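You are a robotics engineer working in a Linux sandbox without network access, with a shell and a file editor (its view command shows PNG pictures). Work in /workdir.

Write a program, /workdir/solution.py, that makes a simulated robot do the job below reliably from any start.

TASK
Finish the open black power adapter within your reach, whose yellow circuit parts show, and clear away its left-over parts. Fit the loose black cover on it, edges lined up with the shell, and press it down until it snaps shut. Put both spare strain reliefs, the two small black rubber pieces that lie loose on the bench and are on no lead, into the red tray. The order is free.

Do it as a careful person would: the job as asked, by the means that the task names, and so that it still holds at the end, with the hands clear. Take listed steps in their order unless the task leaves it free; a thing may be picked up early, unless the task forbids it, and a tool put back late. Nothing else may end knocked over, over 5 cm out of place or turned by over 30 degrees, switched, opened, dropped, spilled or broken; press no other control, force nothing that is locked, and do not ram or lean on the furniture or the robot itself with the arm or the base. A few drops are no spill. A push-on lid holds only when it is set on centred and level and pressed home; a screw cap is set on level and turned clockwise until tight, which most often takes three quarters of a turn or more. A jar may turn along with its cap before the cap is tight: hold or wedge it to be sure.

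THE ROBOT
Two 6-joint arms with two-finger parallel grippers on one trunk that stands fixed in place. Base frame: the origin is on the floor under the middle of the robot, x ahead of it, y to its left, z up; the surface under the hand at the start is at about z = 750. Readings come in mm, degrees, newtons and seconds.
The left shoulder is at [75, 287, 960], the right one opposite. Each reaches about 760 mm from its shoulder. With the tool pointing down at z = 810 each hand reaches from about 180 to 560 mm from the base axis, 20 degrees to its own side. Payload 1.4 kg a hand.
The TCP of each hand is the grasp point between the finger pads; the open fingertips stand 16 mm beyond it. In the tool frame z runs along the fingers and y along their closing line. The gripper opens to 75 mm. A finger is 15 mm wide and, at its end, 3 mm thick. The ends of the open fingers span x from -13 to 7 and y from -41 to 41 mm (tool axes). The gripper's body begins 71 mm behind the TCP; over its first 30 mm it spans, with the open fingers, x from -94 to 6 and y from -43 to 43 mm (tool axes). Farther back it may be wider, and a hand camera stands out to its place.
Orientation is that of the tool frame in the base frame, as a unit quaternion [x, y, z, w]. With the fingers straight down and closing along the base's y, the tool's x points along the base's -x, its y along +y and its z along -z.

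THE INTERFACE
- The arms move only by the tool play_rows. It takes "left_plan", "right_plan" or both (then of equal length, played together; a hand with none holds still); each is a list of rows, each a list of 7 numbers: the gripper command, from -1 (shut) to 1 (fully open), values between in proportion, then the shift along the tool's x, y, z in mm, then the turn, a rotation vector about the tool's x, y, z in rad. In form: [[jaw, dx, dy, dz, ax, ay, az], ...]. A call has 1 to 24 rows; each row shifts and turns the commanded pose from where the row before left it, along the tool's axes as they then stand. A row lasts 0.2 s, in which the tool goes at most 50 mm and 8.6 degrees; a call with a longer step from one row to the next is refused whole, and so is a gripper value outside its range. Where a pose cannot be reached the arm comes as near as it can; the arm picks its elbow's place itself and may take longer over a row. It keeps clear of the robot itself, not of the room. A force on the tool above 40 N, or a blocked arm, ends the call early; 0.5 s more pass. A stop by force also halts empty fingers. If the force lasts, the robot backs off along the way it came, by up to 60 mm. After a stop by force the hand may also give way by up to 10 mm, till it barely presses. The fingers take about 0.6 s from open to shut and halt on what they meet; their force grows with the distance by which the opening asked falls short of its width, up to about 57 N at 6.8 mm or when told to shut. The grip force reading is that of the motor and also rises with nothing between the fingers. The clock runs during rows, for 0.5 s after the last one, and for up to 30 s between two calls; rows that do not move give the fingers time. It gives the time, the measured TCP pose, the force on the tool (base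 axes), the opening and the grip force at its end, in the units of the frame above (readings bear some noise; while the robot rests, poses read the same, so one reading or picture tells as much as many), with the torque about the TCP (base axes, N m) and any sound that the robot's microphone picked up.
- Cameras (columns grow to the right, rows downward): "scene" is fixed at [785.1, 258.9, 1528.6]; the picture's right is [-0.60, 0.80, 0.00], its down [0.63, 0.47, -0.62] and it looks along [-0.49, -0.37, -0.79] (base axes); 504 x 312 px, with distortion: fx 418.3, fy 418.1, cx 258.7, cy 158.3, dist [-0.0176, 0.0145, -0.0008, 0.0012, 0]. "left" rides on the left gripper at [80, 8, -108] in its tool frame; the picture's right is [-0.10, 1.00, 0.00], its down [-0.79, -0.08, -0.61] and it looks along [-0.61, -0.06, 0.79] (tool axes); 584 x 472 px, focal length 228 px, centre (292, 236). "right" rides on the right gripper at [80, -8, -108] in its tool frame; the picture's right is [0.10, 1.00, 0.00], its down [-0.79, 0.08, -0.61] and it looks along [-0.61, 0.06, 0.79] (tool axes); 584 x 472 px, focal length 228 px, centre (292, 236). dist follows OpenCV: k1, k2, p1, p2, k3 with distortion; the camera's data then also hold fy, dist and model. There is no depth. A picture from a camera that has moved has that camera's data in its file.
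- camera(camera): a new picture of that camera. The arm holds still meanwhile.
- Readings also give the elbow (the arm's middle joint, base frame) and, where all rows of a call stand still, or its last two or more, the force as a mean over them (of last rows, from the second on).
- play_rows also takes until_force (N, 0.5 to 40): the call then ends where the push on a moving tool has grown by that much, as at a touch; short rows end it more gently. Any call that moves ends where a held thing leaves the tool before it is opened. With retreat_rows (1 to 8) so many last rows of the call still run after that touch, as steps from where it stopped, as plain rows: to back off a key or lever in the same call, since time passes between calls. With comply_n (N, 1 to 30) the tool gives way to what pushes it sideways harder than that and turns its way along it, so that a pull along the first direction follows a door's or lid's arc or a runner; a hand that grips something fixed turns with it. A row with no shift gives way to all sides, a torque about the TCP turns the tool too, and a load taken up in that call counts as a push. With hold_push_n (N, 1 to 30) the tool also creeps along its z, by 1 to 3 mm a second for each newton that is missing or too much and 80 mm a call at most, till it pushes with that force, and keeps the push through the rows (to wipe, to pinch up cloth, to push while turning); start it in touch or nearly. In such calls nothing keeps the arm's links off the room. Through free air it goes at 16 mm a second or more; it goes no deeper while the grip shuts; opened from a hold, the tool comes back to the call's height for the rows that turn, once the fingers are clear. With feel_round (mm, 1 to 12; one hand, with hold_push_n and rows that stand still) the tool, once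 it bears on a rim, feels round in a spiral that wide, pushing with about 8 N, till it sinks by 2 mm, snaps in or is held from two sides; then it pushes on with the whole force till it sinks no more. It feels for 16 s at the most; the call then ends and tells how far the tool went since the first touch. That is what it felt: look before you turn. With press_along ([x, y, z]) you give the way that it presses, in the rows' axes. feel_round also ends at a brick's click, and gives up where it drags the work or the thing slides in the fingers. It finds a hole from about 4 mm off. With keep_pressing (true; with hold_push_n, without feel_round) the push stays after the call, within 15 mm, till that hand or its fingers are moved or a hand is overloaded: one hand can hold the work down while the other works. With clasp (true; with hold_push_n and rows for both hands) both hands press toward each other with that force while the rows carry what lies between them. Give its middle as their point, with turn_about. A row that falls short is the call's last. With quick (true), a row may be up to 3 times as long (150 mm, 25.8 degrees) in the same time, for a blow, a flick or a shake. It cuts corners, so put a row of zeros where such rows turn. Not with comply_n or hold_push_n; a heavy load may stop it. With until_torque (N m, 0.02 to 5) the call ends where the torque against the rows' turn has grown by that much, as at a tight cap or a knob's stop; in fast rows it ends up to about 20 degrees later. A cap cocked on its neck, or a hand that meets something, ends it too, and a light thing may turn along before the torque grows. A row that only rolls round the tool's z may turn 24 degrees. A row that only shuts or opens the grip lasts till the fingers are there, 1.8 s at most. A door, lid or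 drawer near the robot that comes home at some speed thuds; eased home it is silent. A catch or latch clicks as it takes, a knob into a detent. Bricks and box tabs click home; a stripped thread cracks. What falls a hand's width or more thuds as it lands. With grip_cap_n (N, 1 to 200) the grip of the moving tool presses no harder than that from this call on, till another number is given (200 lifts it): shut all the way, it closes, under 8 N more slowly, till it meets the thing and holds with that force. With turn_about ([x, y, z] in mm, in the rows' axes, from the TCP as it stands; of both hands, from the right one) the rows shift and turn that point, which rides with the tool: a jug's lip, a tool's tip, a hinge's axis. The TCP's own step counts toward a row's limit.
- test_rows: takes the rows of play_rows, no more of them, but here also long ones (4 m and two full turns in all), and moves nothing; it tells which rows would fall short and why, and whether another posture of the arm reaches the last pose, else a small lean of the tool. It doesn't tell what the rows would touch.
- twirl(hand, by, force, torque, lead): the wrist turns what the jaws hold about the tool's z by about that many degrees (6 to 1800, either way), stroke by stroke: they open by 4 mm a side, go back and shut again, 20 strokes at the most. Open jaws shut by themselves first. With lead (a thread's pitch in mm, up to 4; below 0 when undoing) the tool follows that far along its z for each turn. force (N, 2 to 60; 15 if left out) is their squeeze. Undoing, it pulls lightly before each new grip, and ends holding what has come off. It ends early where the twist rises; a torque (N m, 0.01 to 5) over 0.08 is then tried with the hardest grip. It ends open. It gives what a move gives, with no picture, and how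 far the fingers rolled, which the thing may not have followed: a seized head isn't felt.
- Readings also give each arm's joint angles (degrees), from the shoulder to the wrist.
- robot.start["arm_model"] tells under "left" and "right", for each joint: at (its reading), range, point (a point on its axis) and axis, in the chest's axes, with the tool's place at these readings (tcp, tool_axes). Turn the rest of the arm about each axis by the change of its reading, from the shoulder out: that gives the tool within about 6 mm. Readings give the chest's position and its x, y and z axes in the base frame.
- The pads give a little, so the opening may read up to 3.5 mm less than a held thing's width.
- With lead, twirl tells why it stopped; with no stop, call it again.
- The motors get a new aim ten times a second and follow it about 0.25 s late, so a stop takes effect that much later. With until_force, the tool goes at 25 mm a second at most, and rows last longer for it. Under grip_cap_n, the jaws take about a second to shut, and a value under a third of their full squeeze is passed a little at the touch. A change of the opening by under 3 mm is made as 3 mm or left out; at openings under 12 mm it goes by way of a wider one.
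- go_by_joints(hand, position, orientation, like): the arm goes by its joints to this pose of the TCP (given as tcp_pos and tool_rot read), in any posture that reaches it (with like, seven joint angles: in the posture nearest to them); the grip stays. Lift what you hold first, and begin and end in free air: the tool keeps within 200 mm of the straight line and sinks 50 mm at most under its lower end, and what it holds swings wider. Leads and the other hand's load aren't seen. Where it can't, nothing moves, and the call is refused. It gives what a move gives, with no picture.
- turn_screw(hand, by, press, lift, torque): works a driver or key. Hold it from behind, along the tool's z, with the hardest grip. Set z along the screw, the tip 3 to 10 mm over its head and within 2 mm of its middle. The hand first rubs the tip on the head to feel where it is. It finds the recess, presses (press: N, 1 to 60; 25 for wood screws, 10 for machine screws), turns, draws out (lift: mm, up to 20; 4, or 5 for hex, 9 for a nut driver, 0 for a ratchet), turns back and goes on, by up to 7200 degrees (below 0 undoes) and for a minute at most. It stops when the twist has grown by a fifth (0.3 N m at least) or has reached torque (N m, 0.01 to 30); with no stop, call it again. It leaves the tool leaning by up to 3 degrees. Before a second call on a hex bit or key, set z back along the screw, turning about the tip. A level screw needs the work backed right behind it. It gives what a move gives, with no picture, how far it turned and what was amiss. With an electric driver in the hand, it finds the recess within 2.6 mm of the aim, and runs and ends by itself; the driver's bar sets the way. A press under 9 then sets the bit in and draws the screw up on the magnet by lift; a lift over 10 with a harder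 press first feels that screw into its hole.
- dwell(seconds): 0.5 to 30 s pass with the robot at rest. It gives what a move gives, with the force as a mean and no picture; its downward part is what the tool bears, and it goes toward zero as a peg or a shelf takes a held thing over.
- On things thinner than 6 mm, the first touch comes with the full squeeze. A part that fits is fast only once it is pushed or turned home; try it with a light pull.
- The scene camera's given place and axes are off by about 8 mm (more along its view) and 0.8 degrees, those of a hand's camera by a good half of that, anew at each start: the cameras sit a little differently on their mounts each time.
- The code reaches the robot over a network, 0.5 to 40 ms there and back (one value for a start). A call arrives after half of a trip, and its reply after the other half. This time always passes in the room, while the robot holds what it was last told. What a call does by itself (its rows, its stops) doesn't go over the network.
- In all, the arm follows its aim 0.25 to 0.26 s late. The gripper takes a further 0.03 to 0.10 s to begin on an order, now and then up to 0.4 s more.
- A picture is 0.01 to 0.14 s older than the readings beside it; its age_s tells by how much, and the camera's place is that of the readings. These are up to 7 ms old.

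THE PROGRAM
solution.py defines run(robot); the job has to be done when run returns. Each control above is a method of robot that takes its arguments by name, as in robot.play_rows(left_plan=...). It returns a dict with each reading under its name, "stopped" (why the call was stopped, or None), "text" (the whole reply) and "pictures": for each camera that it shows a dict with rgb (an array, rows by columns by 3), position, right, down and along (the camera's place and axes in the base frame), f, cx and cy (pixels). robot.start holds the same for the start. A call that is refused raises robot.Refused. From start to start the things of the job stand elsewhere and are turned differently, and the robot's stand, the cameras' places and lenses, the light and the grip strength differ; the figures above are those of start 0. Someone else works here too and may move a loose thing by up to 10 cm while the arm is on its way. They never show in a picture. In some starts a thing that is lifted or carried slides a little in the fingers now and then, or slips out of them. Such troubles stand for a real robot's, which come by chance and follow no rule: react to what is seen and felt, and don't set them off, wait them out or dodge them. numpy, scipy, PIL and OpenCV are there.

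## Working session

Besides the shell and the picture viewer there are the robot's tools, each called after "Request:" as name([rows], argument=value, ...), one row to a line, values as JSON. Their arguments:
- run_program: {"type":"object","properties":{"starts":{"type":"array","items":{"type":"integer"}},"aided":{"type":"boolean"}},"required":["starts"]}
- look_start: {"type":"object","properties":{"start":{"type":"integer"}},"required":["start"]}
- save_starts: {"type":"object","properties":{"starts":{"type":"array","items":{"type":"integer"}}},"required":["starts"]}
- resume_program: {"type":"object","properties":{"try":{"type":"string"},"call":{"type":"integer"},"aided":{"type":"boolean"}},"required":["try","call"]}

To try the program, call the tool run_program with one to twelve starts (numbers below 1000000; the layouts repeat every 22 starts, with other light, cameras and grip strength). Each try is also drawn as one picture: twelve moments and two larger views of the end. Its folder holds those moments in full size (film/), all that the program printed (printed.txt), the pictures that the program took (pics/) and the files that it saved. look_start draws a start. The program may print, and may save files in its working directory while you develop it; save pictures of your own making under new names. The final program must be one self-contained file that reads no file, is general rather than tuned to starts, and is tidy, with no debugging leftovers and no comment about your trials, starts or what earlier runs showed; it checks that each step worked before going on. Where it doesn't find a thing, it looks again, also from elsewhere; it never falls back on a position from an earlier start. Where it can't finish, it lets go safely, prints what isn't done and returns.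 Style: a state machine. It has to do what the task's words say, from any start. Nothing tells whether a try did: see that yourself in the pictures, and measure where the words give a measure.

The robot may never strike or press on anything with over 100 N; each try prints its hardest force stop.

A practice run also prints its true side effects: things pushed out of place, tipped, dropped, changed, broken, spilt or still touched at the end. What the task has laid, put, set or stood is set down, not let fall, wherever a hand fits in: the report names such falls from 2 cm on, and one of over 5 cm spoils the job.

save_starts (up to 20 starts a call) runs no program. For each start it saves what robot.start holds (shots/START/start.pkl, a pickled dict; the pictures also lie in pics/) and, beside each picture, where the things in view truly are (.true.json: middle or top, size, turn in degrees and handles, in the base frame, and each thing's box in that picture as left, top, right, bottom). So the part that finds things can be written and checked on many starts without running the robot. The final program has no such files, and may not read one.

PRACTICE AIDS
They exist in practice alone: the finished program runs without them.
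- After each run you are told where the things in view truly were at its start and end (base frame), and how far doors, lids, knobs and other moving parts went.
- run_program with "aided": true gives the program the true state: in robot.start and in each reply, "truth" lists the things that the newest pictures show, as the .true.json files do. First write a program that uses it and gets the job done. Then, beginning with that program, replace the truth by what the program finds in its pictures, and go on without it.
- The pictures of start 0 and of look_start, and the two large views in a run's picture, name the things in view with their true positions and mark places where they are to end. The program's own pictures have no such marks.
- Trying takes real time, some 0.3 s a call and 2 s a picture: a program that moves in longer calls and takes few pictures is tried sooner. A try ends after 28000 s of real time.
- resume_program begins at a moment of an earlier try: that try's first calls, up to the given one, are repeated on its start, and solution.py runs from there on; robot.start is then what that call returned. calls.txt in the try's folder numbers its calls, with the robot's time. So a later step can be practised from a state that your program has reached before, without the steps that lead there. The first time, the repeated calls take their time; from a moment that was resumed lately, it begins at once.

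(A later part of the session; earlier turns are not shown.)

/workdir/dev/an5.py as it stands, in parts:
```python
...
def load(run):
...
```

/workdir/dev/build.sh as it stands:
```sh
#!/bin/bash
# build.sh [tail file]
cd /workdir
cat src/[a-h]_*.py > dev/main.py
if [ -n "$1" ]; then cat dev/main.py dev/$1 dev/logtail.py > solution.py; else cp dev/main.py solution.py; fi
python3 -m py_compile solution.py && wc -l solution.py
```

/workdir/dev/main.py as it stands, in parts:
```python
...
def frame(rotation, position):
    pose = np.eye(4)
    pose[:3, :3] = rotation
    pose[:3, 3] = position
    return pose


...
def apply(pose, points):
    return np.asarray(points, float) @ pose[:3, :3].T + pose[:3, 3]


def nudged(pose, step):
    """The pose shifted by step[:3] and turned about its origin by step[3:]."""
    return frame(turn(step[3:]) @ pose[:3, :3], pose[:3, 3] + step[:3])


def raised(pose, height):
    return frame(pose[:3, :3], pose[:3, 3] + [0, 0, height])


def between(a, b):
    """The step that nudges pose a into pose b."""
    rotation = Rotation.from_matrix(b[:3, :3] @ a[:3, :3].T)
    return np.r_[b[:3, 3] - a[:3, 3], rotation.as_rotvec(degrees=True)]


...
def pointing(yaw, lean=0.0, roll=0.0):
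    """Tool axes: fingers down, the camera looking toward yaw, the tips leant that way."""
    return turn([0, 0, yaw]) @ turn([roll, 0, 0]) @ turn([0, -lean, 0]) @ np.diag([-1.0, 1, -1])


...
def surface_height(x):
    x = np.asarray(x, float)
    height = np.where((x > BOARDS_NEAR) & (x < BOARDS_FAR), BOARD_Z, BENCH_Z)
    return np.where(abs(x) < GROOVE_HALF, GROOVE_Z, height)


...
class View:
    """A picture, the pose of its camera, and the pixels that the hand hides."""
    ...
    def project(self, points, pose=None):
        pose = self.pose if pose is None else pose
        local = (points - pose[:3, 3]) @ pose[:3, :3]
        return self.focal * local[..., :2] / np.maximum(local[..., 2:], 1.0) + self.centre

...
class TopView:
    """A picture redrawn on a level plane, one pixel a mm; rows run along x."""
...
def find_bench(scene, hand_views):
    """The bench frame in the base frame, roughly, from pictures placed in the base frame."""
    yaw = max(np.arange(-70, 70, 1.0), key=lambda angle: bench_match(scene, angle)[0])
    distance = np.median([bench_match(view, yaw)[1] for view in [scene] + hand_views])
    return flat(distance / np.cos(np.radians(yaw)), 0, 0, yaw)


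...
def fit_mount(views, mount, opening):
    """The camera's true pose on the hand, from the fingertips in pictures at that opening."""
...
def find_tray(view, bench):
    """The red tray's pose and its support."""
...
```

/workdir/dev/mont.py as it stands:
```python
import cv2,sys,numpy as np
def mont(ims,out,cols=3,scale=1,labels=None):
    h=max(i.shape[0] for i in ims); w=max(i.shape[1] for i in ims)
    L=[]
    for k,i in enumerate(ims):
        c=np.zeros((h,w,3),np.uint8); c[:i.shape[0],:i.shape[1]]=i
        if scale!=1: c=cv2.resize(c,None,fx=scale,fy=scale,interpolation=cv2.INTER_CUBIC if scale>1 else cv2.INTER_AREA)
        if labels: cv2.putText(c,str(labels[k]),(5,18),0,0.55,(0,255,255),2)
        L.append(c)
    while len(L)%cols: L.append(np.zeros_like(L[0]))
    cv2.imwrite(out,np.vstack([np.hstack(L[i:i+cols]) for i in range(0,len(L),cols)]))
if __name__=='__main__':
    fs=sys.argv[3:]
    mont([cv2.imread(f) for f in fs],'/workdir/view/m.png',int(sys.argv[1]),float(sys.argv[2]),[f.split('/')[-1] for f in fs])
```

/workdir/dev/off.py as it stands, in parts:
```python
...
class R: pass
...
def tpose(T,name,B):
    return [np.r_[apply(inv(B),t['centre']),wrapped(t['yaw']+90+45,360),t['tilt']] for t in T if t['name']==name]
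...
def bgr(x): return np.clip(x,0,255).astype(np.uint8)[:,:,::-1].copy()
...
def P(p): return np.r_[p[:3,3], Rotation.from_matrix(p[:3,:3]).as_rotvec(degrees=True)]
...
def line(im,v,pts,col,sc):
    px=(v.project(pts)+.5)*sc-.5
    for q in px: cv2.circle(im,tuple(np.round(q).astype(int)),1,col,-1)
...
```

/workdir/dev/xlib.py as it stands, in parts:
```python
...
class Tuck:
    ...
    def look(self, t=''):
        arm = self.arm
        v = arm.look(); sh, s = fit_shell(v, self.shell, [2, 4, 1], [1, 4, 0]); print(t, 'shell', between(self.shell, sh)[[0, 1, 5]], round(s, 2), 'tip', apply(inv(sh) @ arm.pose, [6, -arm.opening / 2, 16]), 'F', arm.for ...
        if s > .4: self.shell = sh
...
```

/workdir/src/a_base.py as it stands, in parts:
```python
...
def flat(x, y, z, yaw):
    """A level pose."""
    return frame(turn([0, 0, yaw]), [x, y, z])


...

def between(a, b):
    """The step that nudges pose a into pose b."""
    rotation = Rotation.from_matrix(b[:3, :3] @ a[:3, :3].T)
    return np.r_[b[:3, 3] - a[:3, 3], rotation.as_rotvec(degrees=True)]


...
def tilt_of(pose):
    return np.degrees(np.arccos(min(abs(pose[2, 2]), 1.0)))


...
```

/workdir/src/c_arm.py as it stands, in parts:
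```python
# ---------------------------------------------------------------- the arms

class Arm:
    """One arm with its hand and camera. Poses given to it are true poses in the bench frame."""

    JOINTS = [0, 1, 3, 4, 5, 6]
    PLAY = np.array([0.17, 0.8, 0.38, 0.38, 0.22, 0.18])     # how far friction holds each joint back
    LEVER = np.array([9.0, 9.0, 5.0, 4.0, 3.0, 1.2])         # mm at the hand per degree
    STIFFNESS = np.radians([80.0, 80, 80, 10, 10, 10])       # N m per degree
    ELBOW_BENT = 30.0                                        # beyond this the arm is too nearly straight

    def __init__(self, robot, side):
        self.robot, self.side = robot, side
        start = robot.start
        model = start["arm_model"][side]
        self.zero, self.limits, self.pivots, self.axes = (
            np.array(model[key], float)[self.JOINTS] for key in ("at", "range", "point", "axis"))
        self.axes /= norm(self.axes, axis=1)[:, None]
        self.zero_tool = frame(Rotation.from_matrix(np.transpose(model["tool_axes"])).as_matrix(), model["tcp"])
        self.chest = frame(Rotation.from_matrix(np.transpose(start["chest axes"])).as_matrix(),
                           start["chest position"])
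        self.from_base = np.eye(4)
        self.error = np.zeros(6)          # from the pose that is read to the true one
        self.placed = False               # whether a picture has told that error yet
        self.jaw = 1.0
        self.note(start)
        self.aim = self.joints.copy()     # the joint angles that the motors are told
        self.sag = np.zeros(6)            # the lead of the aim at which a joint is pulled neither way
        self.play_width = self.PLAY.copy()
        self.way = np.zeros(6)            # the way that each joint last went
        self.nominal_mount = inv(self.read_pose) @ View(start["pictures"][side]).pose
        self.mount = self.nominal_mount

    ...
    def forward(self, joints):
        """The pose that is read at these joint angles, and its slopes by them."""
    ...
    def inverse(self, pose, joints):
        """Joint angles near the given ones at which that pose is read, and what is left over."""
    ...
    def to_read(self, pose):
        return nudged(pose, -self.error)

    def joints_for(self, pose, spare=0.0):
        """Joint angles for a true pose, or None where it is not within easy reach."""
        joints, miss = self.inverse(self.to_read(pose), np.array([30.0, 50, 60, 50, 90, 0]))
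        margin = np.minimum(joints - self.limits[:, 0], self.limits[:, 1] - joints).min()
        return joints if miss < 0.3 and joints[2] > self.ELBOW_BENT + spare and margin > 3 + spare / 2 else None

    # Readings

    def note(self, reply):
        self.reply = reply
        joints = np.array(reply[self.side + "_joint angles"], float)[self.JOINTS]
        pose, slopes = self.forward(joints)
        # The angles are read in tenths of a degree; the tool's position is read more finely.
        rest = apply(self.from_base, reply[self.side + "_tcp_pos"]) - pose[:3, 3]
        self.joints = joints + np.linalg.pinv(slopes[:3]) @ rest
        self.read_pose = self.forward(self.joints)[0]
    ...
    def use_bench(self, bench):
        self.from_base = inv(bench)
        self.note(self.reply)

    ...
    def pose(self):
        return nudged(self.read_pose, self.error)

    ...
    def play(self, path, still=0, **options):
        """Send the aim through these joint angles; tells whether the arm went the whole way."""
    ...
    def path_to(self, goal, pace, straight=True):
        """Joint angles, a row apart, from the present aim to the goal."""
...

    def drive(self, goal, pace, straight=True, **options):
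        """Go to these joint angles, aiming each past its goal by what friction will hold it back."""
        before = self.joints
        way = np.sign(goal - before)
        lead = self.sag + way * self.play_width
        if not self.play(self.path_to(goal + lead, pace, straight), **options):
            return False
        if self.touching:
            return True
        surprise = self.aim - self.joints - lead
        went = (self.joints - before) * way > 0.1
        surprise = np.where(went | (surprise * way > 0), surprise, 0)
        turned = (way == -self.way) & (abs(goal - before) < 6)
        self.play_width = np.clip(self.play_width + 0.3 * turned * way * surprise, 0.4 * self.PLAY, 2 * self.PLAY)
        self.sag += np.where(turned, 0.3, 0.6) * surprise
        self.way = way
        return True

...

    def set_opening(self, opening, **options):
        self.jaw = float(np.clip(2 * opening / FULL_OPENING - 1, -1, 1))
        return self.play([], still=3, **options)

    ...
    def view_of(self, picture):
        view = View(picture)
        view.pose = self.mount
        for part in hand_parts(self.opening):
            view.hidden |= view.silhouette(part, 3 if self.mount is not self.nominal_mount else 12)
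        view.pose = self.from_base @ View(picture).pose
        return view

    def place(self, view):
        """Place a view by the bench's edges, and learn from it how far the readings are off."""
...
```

```bash
cd /workdir; cp -r src dev/src_old1; python3 - <<'EOF'
p='src/c_arm.py'; s=open(p).read()
a=s.index("    def drive(self"); b=s.index("    def set_opening")
new='''    def drive(self, goal, pace, straight=True):
        """Go to these joint angles, aiming each past its goal by what friction will hold it back."""
        return self.play(self.path_to(goal + np.sign(goal - self.joints) * self.PLAY, pace, straight))

    def move(self, pose, pace=20.0):
        """Go to the pose along a straight line."""
        return self.drive(self.inverse(self.to_read(pose), self.joints)[0], pace)

    def travel(self, pose):
        """Go to the pose by the joints, at a safe height."""
        goal = self.joints_for(pose, -8)
        if goal is None:
            return False
        if self.pose[2, 3] < TRAVEL_Z - 10:
            self.rise(TRAVEL_Z - self.pose[2, 3])
        above = self.inverse(self.to_read(raised(pose, max(TRAVEL_Z - pose[2, 3], 0))), goal)[0]
        return self.drive(above, 35.0, straight=False) and (above is goal or self.drive(goal, 20.0))

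    def rise(self, height, pace=15.0):
        return self.move(raised(self.pose, height), pace)

    def park(self):
        """Lift the hand and swing it out of the other arm's way."""
        if self.pose[2, 3] < TRAVEL_Z - 10:
            self.rise(TRAVEL_Z - self.pose[2, 3])
        return self.drive(self.PARKED, 45.0, straight=False)

    def relax(self):
        """Aim at where the arm stands, so that friction alone holds it."""
        return self.play([self.joints])

    def edge_toward(self, pose, least, most=1.0):
        """Move the aim a little toward the pose: by at least so much along x, y and z."""
        miss = between(self.pose, pose)
        step = np.clip(0.7 * miss, -most, most) * [1, 1, 1, 0.2, 0.2, 0.2]
        step[:3] = np.sign(step[:3]) * np.maximum(abs(step[:3]), least)
        return self.play([self.inverse(nudged(self.forward(self.aim)[0], step), self.aim)[0]])

    def creep(self, pose, slack):
        """Come to rest at the pose, within the slack along x, y and z, by steps that are too small to overshoot."""
        def off():
            return abs(between(self.pose, pose)) > np.r_[slack, 0.7, 0.7, 0.7]

        for _ in range(40):
            if not off().any() and self.relax() and not off().any():
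                return True
            if not self.edge_toward(pose, off()[:3] * [0.5, 0.4, 1]) or self.touching:
                break
        self.relax()
        return False

    def feel_down(self, pose):
        """Sink toward the pose until the hand bears on something; tells whether it does."""
        for _ in range(40):
            if self.touching or self.pose[2, 3] < pose[2, 3] + 0.5 or not self.edge_toward(pose, [0, 0, 1.5], 1.5):
                break
        return self.touching

    def push(self, force, joints):
        """From these joint angles, aim each joint as far ahead as it takes to push down with that force."""
        slopes = self.forward(joints)[1][2] / np.radians(1) / 1000
        return self.play(self.path_to(joints - slopes * force / self.STIFFNESS, 8.0, straight=False), still=2)

'''
s=s[:a]+new+s[b:]
s=s.replace('''        self.sag = np.zeros(6)            # the lead of the aim at which a joint is pulled neither way
        self.play_width = self.PLAY.copy()
        self.way = np.zeros(6)            # the way that each joint last went
''','')
s=s.replace('''    ELBOW_BENT = 30.0 ''','''    PARKED = np.array([-5.0, 15, 90, 75, 90, -5])
    ELBOW_BENT = 30.0 ''')
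s=s.replace('''# ---------------------------------------------------------------- the arms
''','''# ---------------------------------------------------------------- the arms

TRAVEL_Z = 870.0      # the hand clears everything on the bench at this height

''')
s=s.replace("return self.drive(above, 35.0, straight=False) and (above is goal or self.drive(goal, 20.0))","return self.drive(above, 35.0, straight=False) and (pose[2, 3] >= TRAVEL_Z or self.move(pose))")
open(p,'w').write(s)
EOF
cd dev; ./build.sh; cat > t17.py <<'EOF'
from off import *
for s in (11,3,14):
    r=R(); r.start=pickle.load(open(f'../shots/{s}/start.pkl','rb'))
    B=pickle.load(open('starts.pkl','rb'))[s][0]
    for h in ('left','right'):
        a=Arm(r,h); print(s,h,a.joints,a.limits.T.tolist() if s==3 else '', P(a.forward(a.PARKED)[0]))
    a.use_bench(B); print(B[0,3], apply(inv(B),[75,-287,960]))
    for y in (-300,-200,-100,0,60,120,180):
        row=[]
        for x in (-190,-120,-50,20,80,130,180):
            sh=apply(inv(B),[75,-287,960]); rad=np.degrees(np.arctan2(y-sh[1],x-sh[0]))
            ok=[next((l for l in range(0,50,5) if a.joints_for(frame(pointing(rad+d,l),[x,y,772]),5) is not None),99) for d in (0,45,-45)]
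            row.append('%2d/%2d/%2d'%tuple(ok))
        print('%5d'%y,' '.join(row))
EOF
python3 t17.py
```

```text
800 solution.py
11 left [29.6 13.  87.4 79.6 90.  29.5]  [355.3 329.8 969.1   0.  180.    0. ]
11 right [42.9 14.2 85.8 79.8 90.2 42.7]  [ 355.3 -329.6  969.     0.   180.    -0. ]
411.71317033295776 [ -27.5 -441.6  960. ]
 -300  0/ 0/ 0  0/ 0/ 0  0/ 0/ 0  0/ 0/ 0  0/ 0/ 0  0/ 0/ 0  0/ 0/ 0
 -200  0/ 0/ 0  0/ 0/ 0  0/ 0/ 0  0/ 0/ 0  0/ 0/ 0  0/ 0/ 0  0/ 0/ 0
 -100  0/ 0/ 0  0/ 0/ 0  0/ 0/ 0  0/ 0/ 0  0/ 0/ 0  0/ 0/ 0  0/ 0/ 0
    0  5/ 0/ 0  0/ 0/ 0  0/ 0/ 0  0/ 0/ 0  0/ 0/ 0  5/ 0/ 0 10/ 5/ 5
   60 20/20/20 15/15/15 10/10/10 15/15/15 15/15/15 20/20/20 20/25/25
  120 30/40/40 30/35/35 25/30/30 25/35/35 30/35/35 30/40/40 35/45/45
  180 45/99/99 45/99/99 40/99/99 40/99/99 45/99/99 45/99/99 99/99/99
3 left [40.8 10.8 83.  85.9 89.6 40.8] [[-148.0, -88.0, 2.0, -88.0, 2.0, -118.0], [173.0, 118.0, 175.0, 88.0, 178.0, 118.0]] [355.1 329.9 969.2  -0.  180.    0. ]
3 right [29.2 12.4 88.2 79.2 89.6 29.2] [[-148.0, -88.0, 2.0, -88.0, 2.0, -118.0], [173.0, 118.0, 175.0, 88.0, 178.0, 118.0]] [ 355.2 -329.6  969.3    0.  -180.    -0. ]
489.31789258109086 [ -90.  -495.9  960. ]
 -300  0/ 0/ 0  0/ 0/ 0  0/ 0/ 0  0/ 0/ 0  0/ 0/ 0  0/ 0/ 0  0/ 0/ 0
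 -200  0/ 0/ 0  0/ 0/ 0  0/ 0/ 0  0/ 0/ 0  0/ 0/ 0  0/ 0/ 0  0/ 0/ 0
 -100  0/ 0/ 0  0/ 0/ 0  0/ 0/ 0  0/ 0/ 0  0/ 0/ 0  0/ 0/ 0  5/ 5/ 5
    0 15/15/15 10/10/10 10/10/10 15/15/15 15/20/20 20/25/25 25/30/35
   60 25/35/35 25/30/30 25/30/30 25/35/35 30/40/40 35/45/45 40/99/99
  120 40/99/99 40/99/99 40/99/99 40/99/99 45/99/99 99/99/99 99/99/99
  180 99/99/99 99/99/99 99/99/99 99/99/99 99/99/99 99/99/99 99/99/99
14 left [43.5 15.6 83.9 80.  90.2 43.4]  [355.3 329.4 969.4   0.  180.    0. ]
14 right [14.8 11.4 89.5 79.1 89.6 14.8]  [ 355.2 -329.9  969.3    0.  -180.     0. ]
579.8275605729689 [-154.  -559.9  960. ]
 -300  0/ 0/ 0  0/ 0/ 0  0/ 0/ 0  0/ 0/ 0  0/ 0/ 0  0/ 0/ 0  0/ 0/ 0
 -200  0/ 0/ 0  0/ 0/ 0  0/ 0/ 0  0/ 0/ 0  0/ 0/ 0  0/ 0/ 0 10/ 5/ 5
 -100  5/ 0/ 0  5/ 0/ 0  5/ 0/ 0 10/10/10 15/15/15 20/25/25 25/35/35
    0 25/30/30 25/30/30 30/35/35 30/40/40 35/99/99 40/99/99 99/99/99
   60 40/99/99 40/99/99 45/99/99 45/99/99 99/99/99 99/99/99 99/99/99
  120 99/99/99 99/99/99 99/99/99 99/99/99 99/99/99 99/99/99 99/99/99
  180 99/99/99 99/99/99 99/99/99 99/99/99 99/99/99 99/99/99 99/99/99
```

```bash
cd /workdir; python3 - <<'EOF'
p='src/c_arm.py'; s=open(p).read()
s=s.replace('''    # Readings
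''','''    def heading(self, spot):
        """The yaw at which the arm points at a spot."""
        way = np.asarray(spot)[:2] - apply(self.from_base @ self.chest, self.pivots[0])[:2]
        return np.degrees(np.arctan2(way[1], way[0]))

    def vantage(self, spot, distance):
        """A pose within reach, as upright as can be, at which the fingers point at the spot from that far."""
        poses = (backed(frame(pointing(self.heading(spot), lean), spot), distance) for lean in range(0, 45, 4))
        return next((pose for pose in poses if self.joints_for(pose, 5) is not None), None)

    # Readings
''')
open(p,'w').write(s)
p='src/a_base.py'; s=open(p).read()
s=s.replace('''def between(a, b):''','''def backed(pose, distance):
    """A tool pose drawn back along the fingers."""
    return frame(pose[:3, :3], pose[:3, 3] - distance * pose[:3, 2])


def between(a, b):''')
open(p,'w').write(s)
EOF
cd dev; cat xlib.py - > x15.py <<'EOF'
def run(robot):
    left, right = Arm(robot, "left"), Arm(robot, "right")
    pics = robot.start["pictures"]
    bench = find_bench(View(pics["scene"]), [a.view_of(pics[a.side]) for a in (left, right)])
    for a in (left, right): a.use_bench(bench)
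    arm = right; left.park()
    views = [arm.place(arm.view_of(pics["right"]))]
    T = {tuple(t['centre']): t for t in robot.start['truth']}.values()
    ad = [t['centre'] for t in T if t['name'] == 'closed power adapter'][0]
    TB = flat((apply(inv(flat(0, 0, 0, -45)), ad)[0] + 16.2) * 2 ** .5, 0, 0, -45)
    for y in (-260, -130, 0, 110):
        p = arm.vantage([-60, y, 756], 140)
        if p is None: print('no', y); continue
        ok = arm.travel(p); v = arm.look(); views.append(v); v.tag = 'survey'; print(y, ok, round(tilt_of(p)), v.placed, arm.error, between(arm.pose, p))
    arm.mount, sup = fit_mount(views, arm.nominal_mount, 75); print('mount', sup, between(arm.nominal_mount, arm.mount))
    for t in T:
        if t['name'] == 'spare strain relief':
            spot = apply(inv(TB), t['centre'])
            for d in (100, 50):
                p = arm.vantage(spot, d); ok = arm.travel(p) if d == 100 else arm.move(p); v = arm.look(); views.append(v); v.tag = 'close'; print(d, ok, round(tilt_of(p)), v.placed, arm.error)
    t = [t for t in T if 'tray' in t['name']][0]; spot = apply(inv(TB), t['centre'])
    p = arm.vantage(spot, 120); ok = arm.travel(p); v = arm.look(); views.append(v); v.tag = 'tray'; print('tray', ok, round(tilt_of(p)), v.placed, arm.error, P(find_tray(v, bench)[0]), spot)
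    _pickle.dump((bench, TB, list(T), [vars(v) for v in views]), open('views.pkl', 'wb'))
EOF
./build.sh x15.py
```

```text
918 solution.py
```

Request:
run_program(starts=[12,15,37,20,7], aided=true)

```text
start 12: the program ran to its end; ended at 23 s after 23 calls; force stops 0; side effects: none; picture: runs/032_start12/film.png
truly, at the start (base frame, mm): closed power adapter middle [453.0, 49.0, 772.0], turned -133.0 degrees; spare strain relief middle [396.0, -25.0, 753.0], turned -25.0 degrees; red reject tray middle [557.0, -112.0, 775.0], turned -128.0 degrees; spare strain relief middle [366.0, 14.0, 760.0], turned 119.0 degrees; white rag middle [185.0, -96.0, 762.0], its own corners [[270.0, -76.0, 760.0], [216.0, -102.0, 753.0], [155.0, -191.0, 758.0], [103.0, -5.0, 742.0]], 49% lying open; strain relief middle [400.0, 77.0, 773.0], turned -133.0 degrees; output lead middle [384.0, 134.0, 756.0]; white rag middle [330.0, -329.0, 764.0], its own corners [[411.0, -293.0, 755.0], [351.0, -317.0, 751.0], [230.0, -387.0, 753.0], [329.0, -207.0, 751.0]], 40% lying open; coiled lead middle [436.0, 215.0, 755.0], turned 47.0 degrees; plug lead middle [460.0, 261.0, 752.0]; adapter cover middle [523.0, 113.0, 765.0], turned -135.0 degrees; barrel plug middle [512.0, 295.0, 755.0], turned -135.0 degrees; aluminium profile middle [672.0, -205.0, 770.0], turned -133.0 degrees
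truly, at the end (base frame, mm): closed power adapter middle [453.0, 49.0, 772.0], turned -133.0 degrees; spare strain relief middle [396.0, -25.0, 753.0], turned -25.0 degrees; red reject tray middle [557.0, -112.0, 775.0], turned -128.0 degrees; spare strain relief middle [366.0, 14.0, 760.0], turned 119.0 degrees; aluminium profile middle [672.0, -205.0, 770.0], turned -133.0 degrees; output wire middle [411.0, 59.0, 773.0]; plug lead middle [460.0, 261.0, 752.0]; coiled lead middle [436.0, 215.0, 755.0], turned 47.0 degrees; strain relief middle [400.0, 77.0, 773.0], turned -133.0 degrees; adapter cover middle [523.0, 113.0, 765.0], turned -135.0 degrees; barrel plug middle [512.0, 295.0, 755.0], turned -135.0 degrees; output lead middle [384.0, 134.0, 756.0]; white rag middle [330.0, -329.0, 764.0], its own corners [[411.0, -293.0, 755.0], [351.0, -317.0, 751.0], [230.0, -387.0, 753.0], [329.0, -207.0, 751.0]], 40% lying open; white rag middle [185.0, -96.0, 762.0], its own corners [[270.0, -76.0, 760.0], [216.0, -102.0, 753.0], [155.0, -191.0, 758.0], [103.0, -5.0, 742.0]], 49% lying open; desk fan middle [413.0, 684.0, 879.0], turned 130.0 degrees; yellow earth lead middle [923.0, -2.0, 880.0]
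truly, parts that move: desk fan vanes turns from 0 (shut) to 180 (open) degrees: -0 at the start, -0 to -0 on the way, -0 at the end
-260 True 0 True [ 4.7  0.  -0.6 -2.1 -1.7 -1.2] [-0.6  0.1 -0.5 -0.1  0.7  0.4]
-130 True 0 True [ 2.9  0.  -0.3 -1.9 -1.5 -0.7] [ 1.9 -0.   1.1  0.1  0.1 -0.7]
0 True 4 True [ 2.   0.  -1.2 -2.1 -1.3 -0.6] [ 1.7  0.3  0.9  0.7 -0.3 -0. ]
110 True 20 True [ 0.9  0.  -3.5 -2.3 -1.2 -0.8] [ 1.3  1.2  2.9  0.6 -0.1  0.3]
mount 0.8392857142857143 [-4.9  1.9 -0.7  0.   0.   0. ]
100 True 0 True [ 4.2  0.  -1.3 -2.2 -1.1 -0.9]
50 True 0 True [ 6.4  0.  -1.4 -2.3 -1.1 -0.9]
100 True 0 True [ 4.9  0.  -1.8 -2.3 -1.3 -0.8]
50 True 0 True [ 5.4  0.  -1.8 -2.1 -1.4 -0.8]
tray True 12 True [-1.2  0.  -1.2 -2.1 -0.3 -0.9] [167.5  11.  759.5   0.    0.  -83.5] [171.2  12.8 775. ]

start 15: the program ran to its end; ended at 23 s after 23 calls; force stops 0; side effects: none; picture: runs/032_start15/film.png
truly, at the start (base frame, mm): closed power adapter middle [524.0, 49.0, 772.0], turned -133.0 degrees; spare strain relief middle [444.0, -61.0, 753.0], turned -63.0 degrees; red reject tray middle [573.0, -136.0, 775.0], turned 46.0 degrees; spare strain relief middle [487.0, -55.0, 760.0], turned 50.0 degrees; white rag middle [256.0, -96.0, 762.0], its own corners [[341.0, -76.0, 760.0], [287.0, -102.0, 753.0], [226.0, -191.0, 758.0], [174.0, -5.0, 742.0]], 49% lying open; white rag middle [401.0, -329.0, 764.0], its own corners [[482.0, -293.0, 755.0], [422.0, -317.0, 751.0], [301.0, -387.0, 753.0], [400.0, -207.0, 751.0]], 40% lying open; output lead middle [455.0, 134.0, 756.0]; strain relief middle [471.0, 77.0, 773.0], turned -133.0 degrees; coiled lead middle [506.0, 215.0, 755.0], turned 47.0 degrees; plug lead middle [531.0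, 261.0, 752.0]; adapter cover middle [594.0, 113.0, 765.0], turned -135.0 degrees
truly, at the end (base frame, mm): closed power adapter middle [524.0, 49.0, 772.0], turned -133.0 degrees; spare strain relief middle [444.0, -61.0, 753.0], turned -63.0 degrees; red reject tray middle [573.0, -136.0, 775.0], turned 46.0 degrees; spare strain relief middle [487.0, -55.0, 760.0], turned 50.0 degrees; aluminium profile middle [743.0, -205.0, 770.0], turned -133.0 degrees; output wire middle [482.0, 59.0, 773.0]; white rag middle [401.0, -329.0, 764.0], its own corners [[482.0, -293.0, 755.0], [422.0, -317.0, 751.0], [301.0, -387.0, 753.0], [400.0, -207.0, 751.0]], 40% lying open; strain relief middle [471.0, 77.0, 773.0], turned -133.0 degrees; coiled lead middle [506.0, 215.0, 755.0], turned 47.0 degrees; plug lead middle [531.0, 261.0, 752.0]; adapter cover middle [594.0, 113.0, 765.0], turned -135.0 degrees; output lead middle [455.0, 134.0, 756.0]; white rag middle [256.0, -96.0, 762.0], its own corners [[341.0, -76.0, 760.0], [287.0, -102.0, 753.0], [226.0, -191.0, 758.0], [174.0, -5.0, 742.0]], 49% lying open; barrel plug middle [582.0, 295.0, 755.0], turned -135.0 degrees; desk fan middle [484.0, 684.0, 879.0], turned 130.0 degrees; pale yellow tray middle [760.0, -279.0, 1255.0], turned -135.0 degrees
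truly, parts that move: desk fan vanes turns from 0 (shut) to 180 (open) degrees: -0 at the start, -0 to -0 on the way, -0 at the end
-260 True 0 True [-10.2   0.   -8.8   1.4  -1.7   0.8] [ 0.9  0.  -2.3 -0.8  0.4  0. ]
-130 True 0 True [-10.3   0.  -10.1   1.   -1.8   0.9] [-0.4  0.6  2.3  0.4  0.1  0.2]
0 True 12 True [-10.6   0.   -9.5   1.   -1.9   0.6] [ 1.1 -3.4  0.9 -0.1  0.1  0.1]
110 True 28 True [-11.3   0.   -8.3   0.8  -2.1   0.4] [ 1.1 -2.4  0.7  0.3  0.   0.4]
mount 1.0 [-0.3 -0.3  9.7  0.   0.   0. ]
100 True 0 True [-11.6   0.   -0.9   0.7  -1.8   1. ]
50 True 0 True [-9.7  0.   0.1  0.8 -1.7  0.9]
100 True 8 True [-13.1   0.    0.6   0.6  -1.9   1. ]
50 True 4 True [-12.5   0.    0.4   0.7  -1.8   1. ]
tray True 16 True [-13.7   0.    7.    0.4  -2.8   0.9] [145.  -19.7 751.2   0.    0.  -89.4] [149.3 -43.1 775. ]

start 37: the program ran to its end; ended at 22 s after 23 calls; force stops 0; side effects: none; picture: runs/032_start37/film.png
truly, at the start (base frame, mm): closed power adapter middle [524.0, 49.0, 772.0], turned -133.0 degrees; spare strain relief middle [444.0, -61.0, 753.0], turned -63.0 degrees; red reject tray middle [573.0, -136.0, 775.0], turned 46.0 degrees; spare strain relief middle [487.0, -55.0, 760.0], turned 50.0 degrees; white rag middle [256.0, -96.0, 762.0], its own corners [[341.0, -76.0, 760.0], [287.0, -102.0, 753.0], [226.0, -191.0, 758.0], [174.0, -5.0, 742.0]], 49% lying open; desk fan middle [484.0, 684.0, 879.0], turned 130.0 degrees; desk fan vanes middle [523.0, 717.0, 932.0], turned to -0.0 degrees (shut 0.0, open 180.0); strain relief middle [471.0, 77.0, 773.0], turned -133.0 degrees; white rag middle [401.0, -329.0, 764.0], its own corners [[482.0, -293.0, 755.0], [422.0, -317.0, 751.0], [301.0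, -387.0, 753.0], [400.0, -207.0, 751.0]], 40% lying open; plug lead middle [531.0, 261.0, 752.0]; output lead middle [455.0, 134.0, 756.0]; desk fan cord middle [295.0, 771.0, 727.0]; coiled lead middle [506.0, 215.0, 755.0], turned 47.0 degrees; barrel plug middle [582.0, 295.0, 755.0], turned -135.0 degrees
truly, at the end (base frame, mm): closed power adapter middle [524.0, 49.0, 772.0], turned -133.0 degrees; spare strain relief middle [444.0, -61.0, 753.0], turned -63.0 degrees; red reject tray middle [579.0, -142.0, 775.0], turned 47.0 degrees; spare strain relief middle [487.0, -55.0, 760.0], turned 50.0 degrees; aluminium profile middle [743.0, -205.0, 770.0], turned -133.0 degrees; output wire middle [482.0, 59.0, 773.0]; strain relief middle [471.0, 77.0, 773.0], turned -133.0 degrees; white rag middle [401.0, -329.0, 764.0], its own corners [[482.0, -293.0, 755.0], [422.0, -317.0, 751.0], [301.0, -387.0, 753.0], [400.0, -207.0, 751.0]], 40% lying open; coiled lead middle [506.0, 215.0, 755.0], turned 47.0 degrees; plug lead middle [531.0, 261.0, 752.0]; adapter cover middle [594.0, 113.0, 765.0], turned -135.0 degrees; output lead middle [455.0, 134.0, 756.0]; barrel plug middle [582.0, 295.0, 755.0], turned -135.0 degrees; white rag middle [256.0, -96.0, 762.0], its own corners [[341.0, -76.0, 760.0], [287.0, -102.0, 753.0], [226.0, -191.0, 758.0], [174.0, -5.0, 742.0]], 49% lying open; desk fan middle [484.0, 684.0, 879.0], turned 130.0 degrees; desk fan vanes middle [523.0, 717.0, 932.0], turned to -0.0 degrees (shut 0.0, open 180.0)
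truly, parts that move: desk fan vanes turns from 0 (shut) to 180 (open) degrees: -0 at the start, -0 to -0 on the way, -0 at the end
-260 True 0 True [-3.7  0.  -0.6  1.5 -2.3  1.2] [-1.2  0.3  3.1  0.   0.2 -0.5]
-130 True 0 True [-1.7  0.  -1.2  0.9 -2.   0.9] [-0.7  1.4  1.9  1.  -0.6  0.6]
0 True 12 True [-2.2  0.  -0.9  0.8 -1.8  0.6] [-1.   1.8  1.7  0.9 -0.2  0.5]
110 True 28 True [-2.4  0.  -1.1  0.7 -2.1  0.3] [-1.7  0.7  5.4  0.6  0.1  0.6]
mount 1.0 [ 1.3 -1.3  0.4  0.   0.   0. ]
100 True 0 True [-2.9  0.  -0.8  0.6 -1.8  0.8]
50 True 0 True [-2.2  0.  -0.   0.6 -1.7  0.8]
100 True 8 True [-4.6  0.   1.   0.5 -1.8  0.8]
50 True 4 True [-4.3  0.  -0.1  0.5 -1.8  1. ]
tray True 16 True [-6.1  0.   1.2  0.3 -1.7  0.9] [153.3 -47.1 757.9   0.    0.  -87.7] [149.3 -43.1 775. ]

start 20: the program ran to its end; ended at 23 s after 23 calls; force stops 0; side effects: none; picture: runs/032_start20/film.png
truly, at the start (base frame, mm): closed power adapter middle [453.0, 49.0, 772.0], turned -133.0 degrees; spare strain relief middle [376.0, 170.0, 754.0], turned -77.0 degrees; red reject tray middle [544.0, -126.0, 775.0], turned -134.0 degrees; spare strain relief middle [396.0, 12.0, 760.0], turned -29.0 degrees; white rag middle [185.0, -96.0, 762.0], its own corners [[270.0, -76.0, 760.0], [216.0, -102.0, 753.0], [156.0, -191.0, 758.0], [103.0, -5.0, 742.0]], 49% lying open; strain relief middle [400.0, 77.0, 773.0], turned -133.0 degrees; output lead middle [384.0, 134.0, 756.0]; coiled lead middle [436.0, 215.0, 755.0], turned 47.0 degrees; plug lead middle [460.0, 261.0, 752.0]; adapter cover middle [523.0, 113.0, 765.0], turned -135.0 degrees; white rag middle [330.0, -329.0, 764.0], its own corners [[411.0, -293.0, 755.0], [351.0, -317.0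, 751.0], [230.0, -387.0, 753.0], [329.0, -207.0, 751.0]], 40% lying open; barrel plug middle [512.0, 295.0, 755.0], turned -135.0 degrees
truly, at the end (base frame, mm): closed power adapter middle [453.0, 49.0, 772.0], turned -133.0 degrees; spare strain relief middle [376.0, 170.0, 754.0], turned -77.0 degrees; red reject tray middle [544.0, -126.0, 775.0], turned -134.0 degrees; spare strain relief middle [396.0, 12.0, 760.0], turned -29.0 degrees; aluminium profile middle [672.0, -205.0, 770.0], turned -133.0 degrees; output wire middle [411.0, 59.0, 773.0]; plug lead middle [460.0, 261.0, 752.0]; coiled lead middle [436.0, 215.0, 755.0], turned 47.0 degrees; strain relief middle [400.0, 77.0, 773.0], turned -133.0 degrees; barrel plug middle [512.0, 295.0, 755.0], turned -135.0 degrees; adapter cover middle [523.0, 113.0, 765.0], turned -135.0 degrees; output lead middle [384.0, 134.0, 756.0]; white rag middle [330.0, -329.0, 764.0], its own corners [[411.0, -293.0, 755.0], [351.0, -317.0, 751.0], [230.0, -387.0, 753.0], [329.0, -207.0, 751.0]], 40% lying open; white rag middle [185.0, -96.0, 762.0], its own corners [[270.0, -76.0, 760.0], [216.0, -102.0, 753.0], [156.0, -191.0, 758.0], [103.0, -5.0, 742.0]], 49% lying open; desk fan middle [413.0, 684.0, 879.0], turned 130.0 degrees; yellow earth lead middle [923.0, -2.0, 880.0]
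truly, parts that move: desk fan vanes turns from 0 (shut) to 180 (open) degrees: -0 at the start, -0 to -0 on the way, -0 at the end
-260 True 0 True [10.5  0.  -3.9 -0.1 -1.4  0.6] [-6.3 -1.1  0.1 -0.5  0.7  0.2]
-130 True 0 True [12.1  0.  -2.  -0.5 -0.7  0.7] [-1.9  1.8 -0.7  0.7 -0.4 -0.3]
0 True 8 True [11.7  0.  -2.8 -1.  -0.6  0.6] [-0.1  2.9  2.6  0.8 -0.1  0.1]
110 True 20 True [ 9.7  0.  -4.3 -1.1 -0.9  0.9] [ 1.4 -0.7  2.1  0.1  0.3 -0. ]
mount 0.8181818181818182 [ 3.8 -2.6  2.   0.   0.   0. ]
100 True 20 True [10.   0.  -3.6 -1.3 -1.   0.8]
50 True 20 True [ 9.2  0.  -2.5 -1.1 -1.   0.9]
100 True 0 True [ 9.6  0.  -0.7 -1.  -0.4  0.7]
50 True 0 True [10.7  0.  -0.4 -1.  -0.3  0.6]
tray True 12 True [ 8.2  0.   0.2 -0.9  0.   0.7] [168.6 -18.5 757.9   0.    0.  -88.9] [171.9  -6.3 775. ]

start 7: the program ran to its end; ended at 25 s after 24 calls; force stops 0; side effects: none; picture: runs/032_start7/film.png
truly, at the start (base frame, mm): closed power adapter middle [489.0, -57.0, 772.0], turned -133.0 degrees; spare strain relief middle [384.0, 80.0, 754.0], turned 86.0 degrees; red reject tray middle [589.0, -187.0, 775.0], turned -133.0 degrees; spare strain relief middle [387.0, -232.0, 760.0], turned 160.0 degrees; white rag middle [220.0, -202.0, 762.0], its own corners [[306.0, -182.0, 760.0], [252.0, -208.0, 753.0], [191.0, -297.0, 758.0], [138.0, -111.0, 742.0]], 49% lying open; output lead middle [420.0, 28.0, 756.0]; strain relief middle [435.0, -29.0, 773.0], turned -133.0 degrees; coiled lead middle [471.0, 109.0, 755.0], turned 47.0 degrees; plug lead middle [496.0, 155.0, 752.0]; white rag middle [366.0, -435.0, 764.0], its own corners [[446.0, -399.0, 755.0], [387.0, -423.0, 751.0], [265.0, -493.0, 753.0], [365.0, -313.0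, 751.0]], 40% lying open; adapter cover middle [559.0, 7.0, 765.0], turned -135.0 degrees; barrel plug middle [547.0, 189.0, 755.0], turned -135.0 degrees
truly, at the end (base frame, mm): closed power adapter middle [489.0, -57.0, 772.0], turned -133.0 degrees; spare strain relief middle [384.0, 80.0, 754.0], turned 86.0 degrees; red reject tray middle [589.0, -187.0, 775.0], turned -133.0 degrees; spare strain relief middle [387.0, -232.0, 760.0], turned 160.0 degrees; output wire middle [446.0, -47.0, 773.0]; aluminium profile middle [707.0, -311.0, 770.0], turned -133.0 degrees; strain relief middle [435.0, -29.0, 773.0], turned -133.0 degrees; adapter cover middle [559.0, 7.0, 765.0], turned -135.0 degrees; output lead middle [420.0, 28.0, 756.0]; desk fan middle [449.0, 578.0, 879.0], turned 130.0 degrees; plug lead middle [496.0, 155.0, 752.0]; barrel plug middle [547.0, 189.0, 755.0], turned -135.0 degrees; white rag middle [366.0, -435.0, 764.0], its own corners [[446.0, -399.0, 755.0], [387.0, -423.0, 751.0], [265.0, -493.0, 753.0], [365.0, -313.0, 751.0]], 40% lying open; coiled lead middle [471.0, 109.0, 755.0], turned 47.0 degrees; white rag middle [220.0, -202.0, 762.0], its own corners [[306.0, -182.0, 760.0], [252.0, -208.0, 753.0], [191.0, -297.0, 758.0], [138.0, -111.0, 742.0]], 49% lying open; yellow earth lead middle [959.0, -108.0, 880.0]
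truly, parts that move: desk fan vanes turns from 0 (shut) to 180 (open) degrees: -0 at the start, -0 to -0 on the way, -0 at the end; desk fan speed dial turns from 0 (shut) to 120 (open) degrees: 0 at the start, 0 to 0 on the way, 0 at the end
-260 True 0 True [-6.2  0.  -3.3  0.9 -0.3  4.9] [-0.5 -0.   0.8  0.1 -0.3  0.4]
-130 True 4 True [-5.5  0.  -3.9  0.7 -0.5  5.1] [-1.6  1.5  1.3  0.7  0.2  0.1]
0 True 20 True [-5.9  0.  -2.3  0.2 -1.8  5. ] [ 1.  -0.7 -0.2  0.4  1.3  0.2]
110 True 36 True [-7.   0.  -2.7 -0.3 -3.4  4.5] [-0.5  0.4  1.1  0.5  1.5  0.5]
mount 1.0 [-2.   2.7  3.7  0.   0.   0. ]
100 True 8 True [-6.4  0.  -2.6  0.6 -1.6  5.3]
50 True 8 True [-3.1  0.  -2.4  0.5 -1.3  5. ]
100 True 0 True [-2.8  0.   0.9  1.2 -0.5  5. ]
50 True 0 True [-2.8  0.   0.7  1.2 -0.3  5. ]
tray True 16 True [-4.9  0.  -0.1 -0.  -1.1  5. ] [ 142.1 -117.5  758.1    0.     0.   -88. ] [ 146.4 -118.   775. ]
```

```bash
cd /workdir/dev; cat >> off.py <<'EOF'
def saved_views(run):
    bench,TB,T,D=pickle.load(open(f'../runs/{run}/views.pkl','rb')); W=[]
    for d in D:
        v=View.__new__(View); vars(v).update(d); W.append(v)
    return bench,TB,T,W
EOF
cat > t18.py <<'EOF'
from off import *
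ims=[];lab=[]
for run in ('032_start12','032_start15','032_start37'):
    bench,TB,T,W=saved_views(run)
    p=min(tpose(T,'spare strain relief',TB),key=lambda p:abs(p[0]))
    for k in (2,3,5,6):
        v=W[k]; sc=5
        X,Y=np.mgrid[-30:30:1/sc,p[1]-50:p[1]+50:1/sc]; px=v.project(np.dstack([X,Y,0*X+754])).astype(np.float32)
        im=cv2.remap(v.rgb*v.gain,px[...,0],px[...,1],cv2.INTER_CUBIC)
        ims.append(bgr(255*(np.clip(im,0,255)/255*2)**.8)); lab.append('%s %d'%(run[4:],k))
mont(ims,'../view/m.png',4,1,lab)
EOF
python3 t18.py
```

```text
(no output)
```

View /workdir/view/m.png

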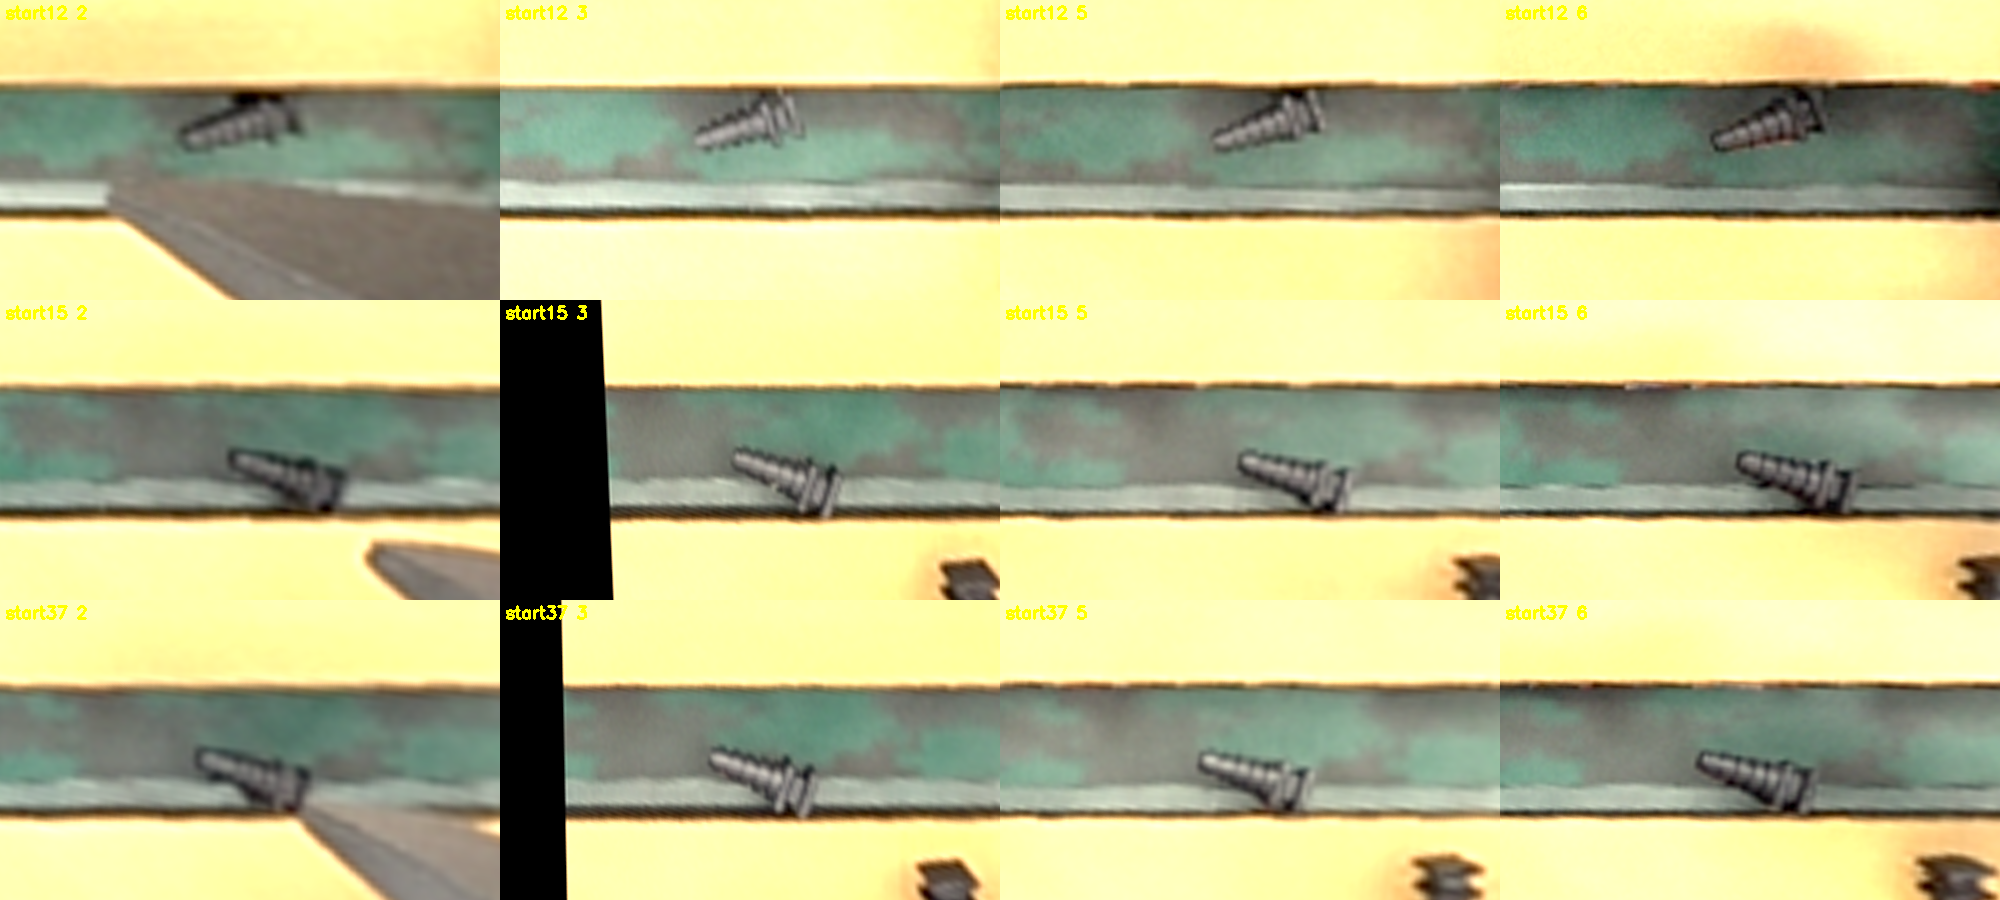

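```bash
cd /workdir/dev; cat > t19.py <<'EOF'
from off import *
def resid(v):
    top=TopView(v,surface_height(np.arange(-220,220))[:,None]*0+757)
    I=np.log(0.4*top.rgb[...,0]+0.6*top.rgb[...,1]+8).astype(np.float32)
    bg=cv2.morphologyEx(I,cv2.MORPH_CLOSE,np.ones((1,33),np.uint8))
    return top,(bg-I)*top.valid
ims=[];lab=[]
for run,ks in (('032_start12',(2,3,6)),('032_start15',(2,3,6)),('032_start37',(3,4)),('032_start20',(4,6)),('032_start7',(2,3))):
    bench,TB,T,W=saved_views(run)
    for k in ks:
        top,r=resid(W[k])
        c=int(W[k].middle)+400
        sl=np.s_[10:350,max(c-220,0):c+200]
        ims.append(cv2.applyColorMap(np.uint8(np.clip(r*255,0,255))[sl],cv2.COLORMAP_TURBO)[::-1,::-1].copy()); lab.append('%s %d'%(run[4:],k))
mont(ims,'../view/m.png',4,1.25,lab)
EOF
python3 t19.py
```

```text
(no output)
```

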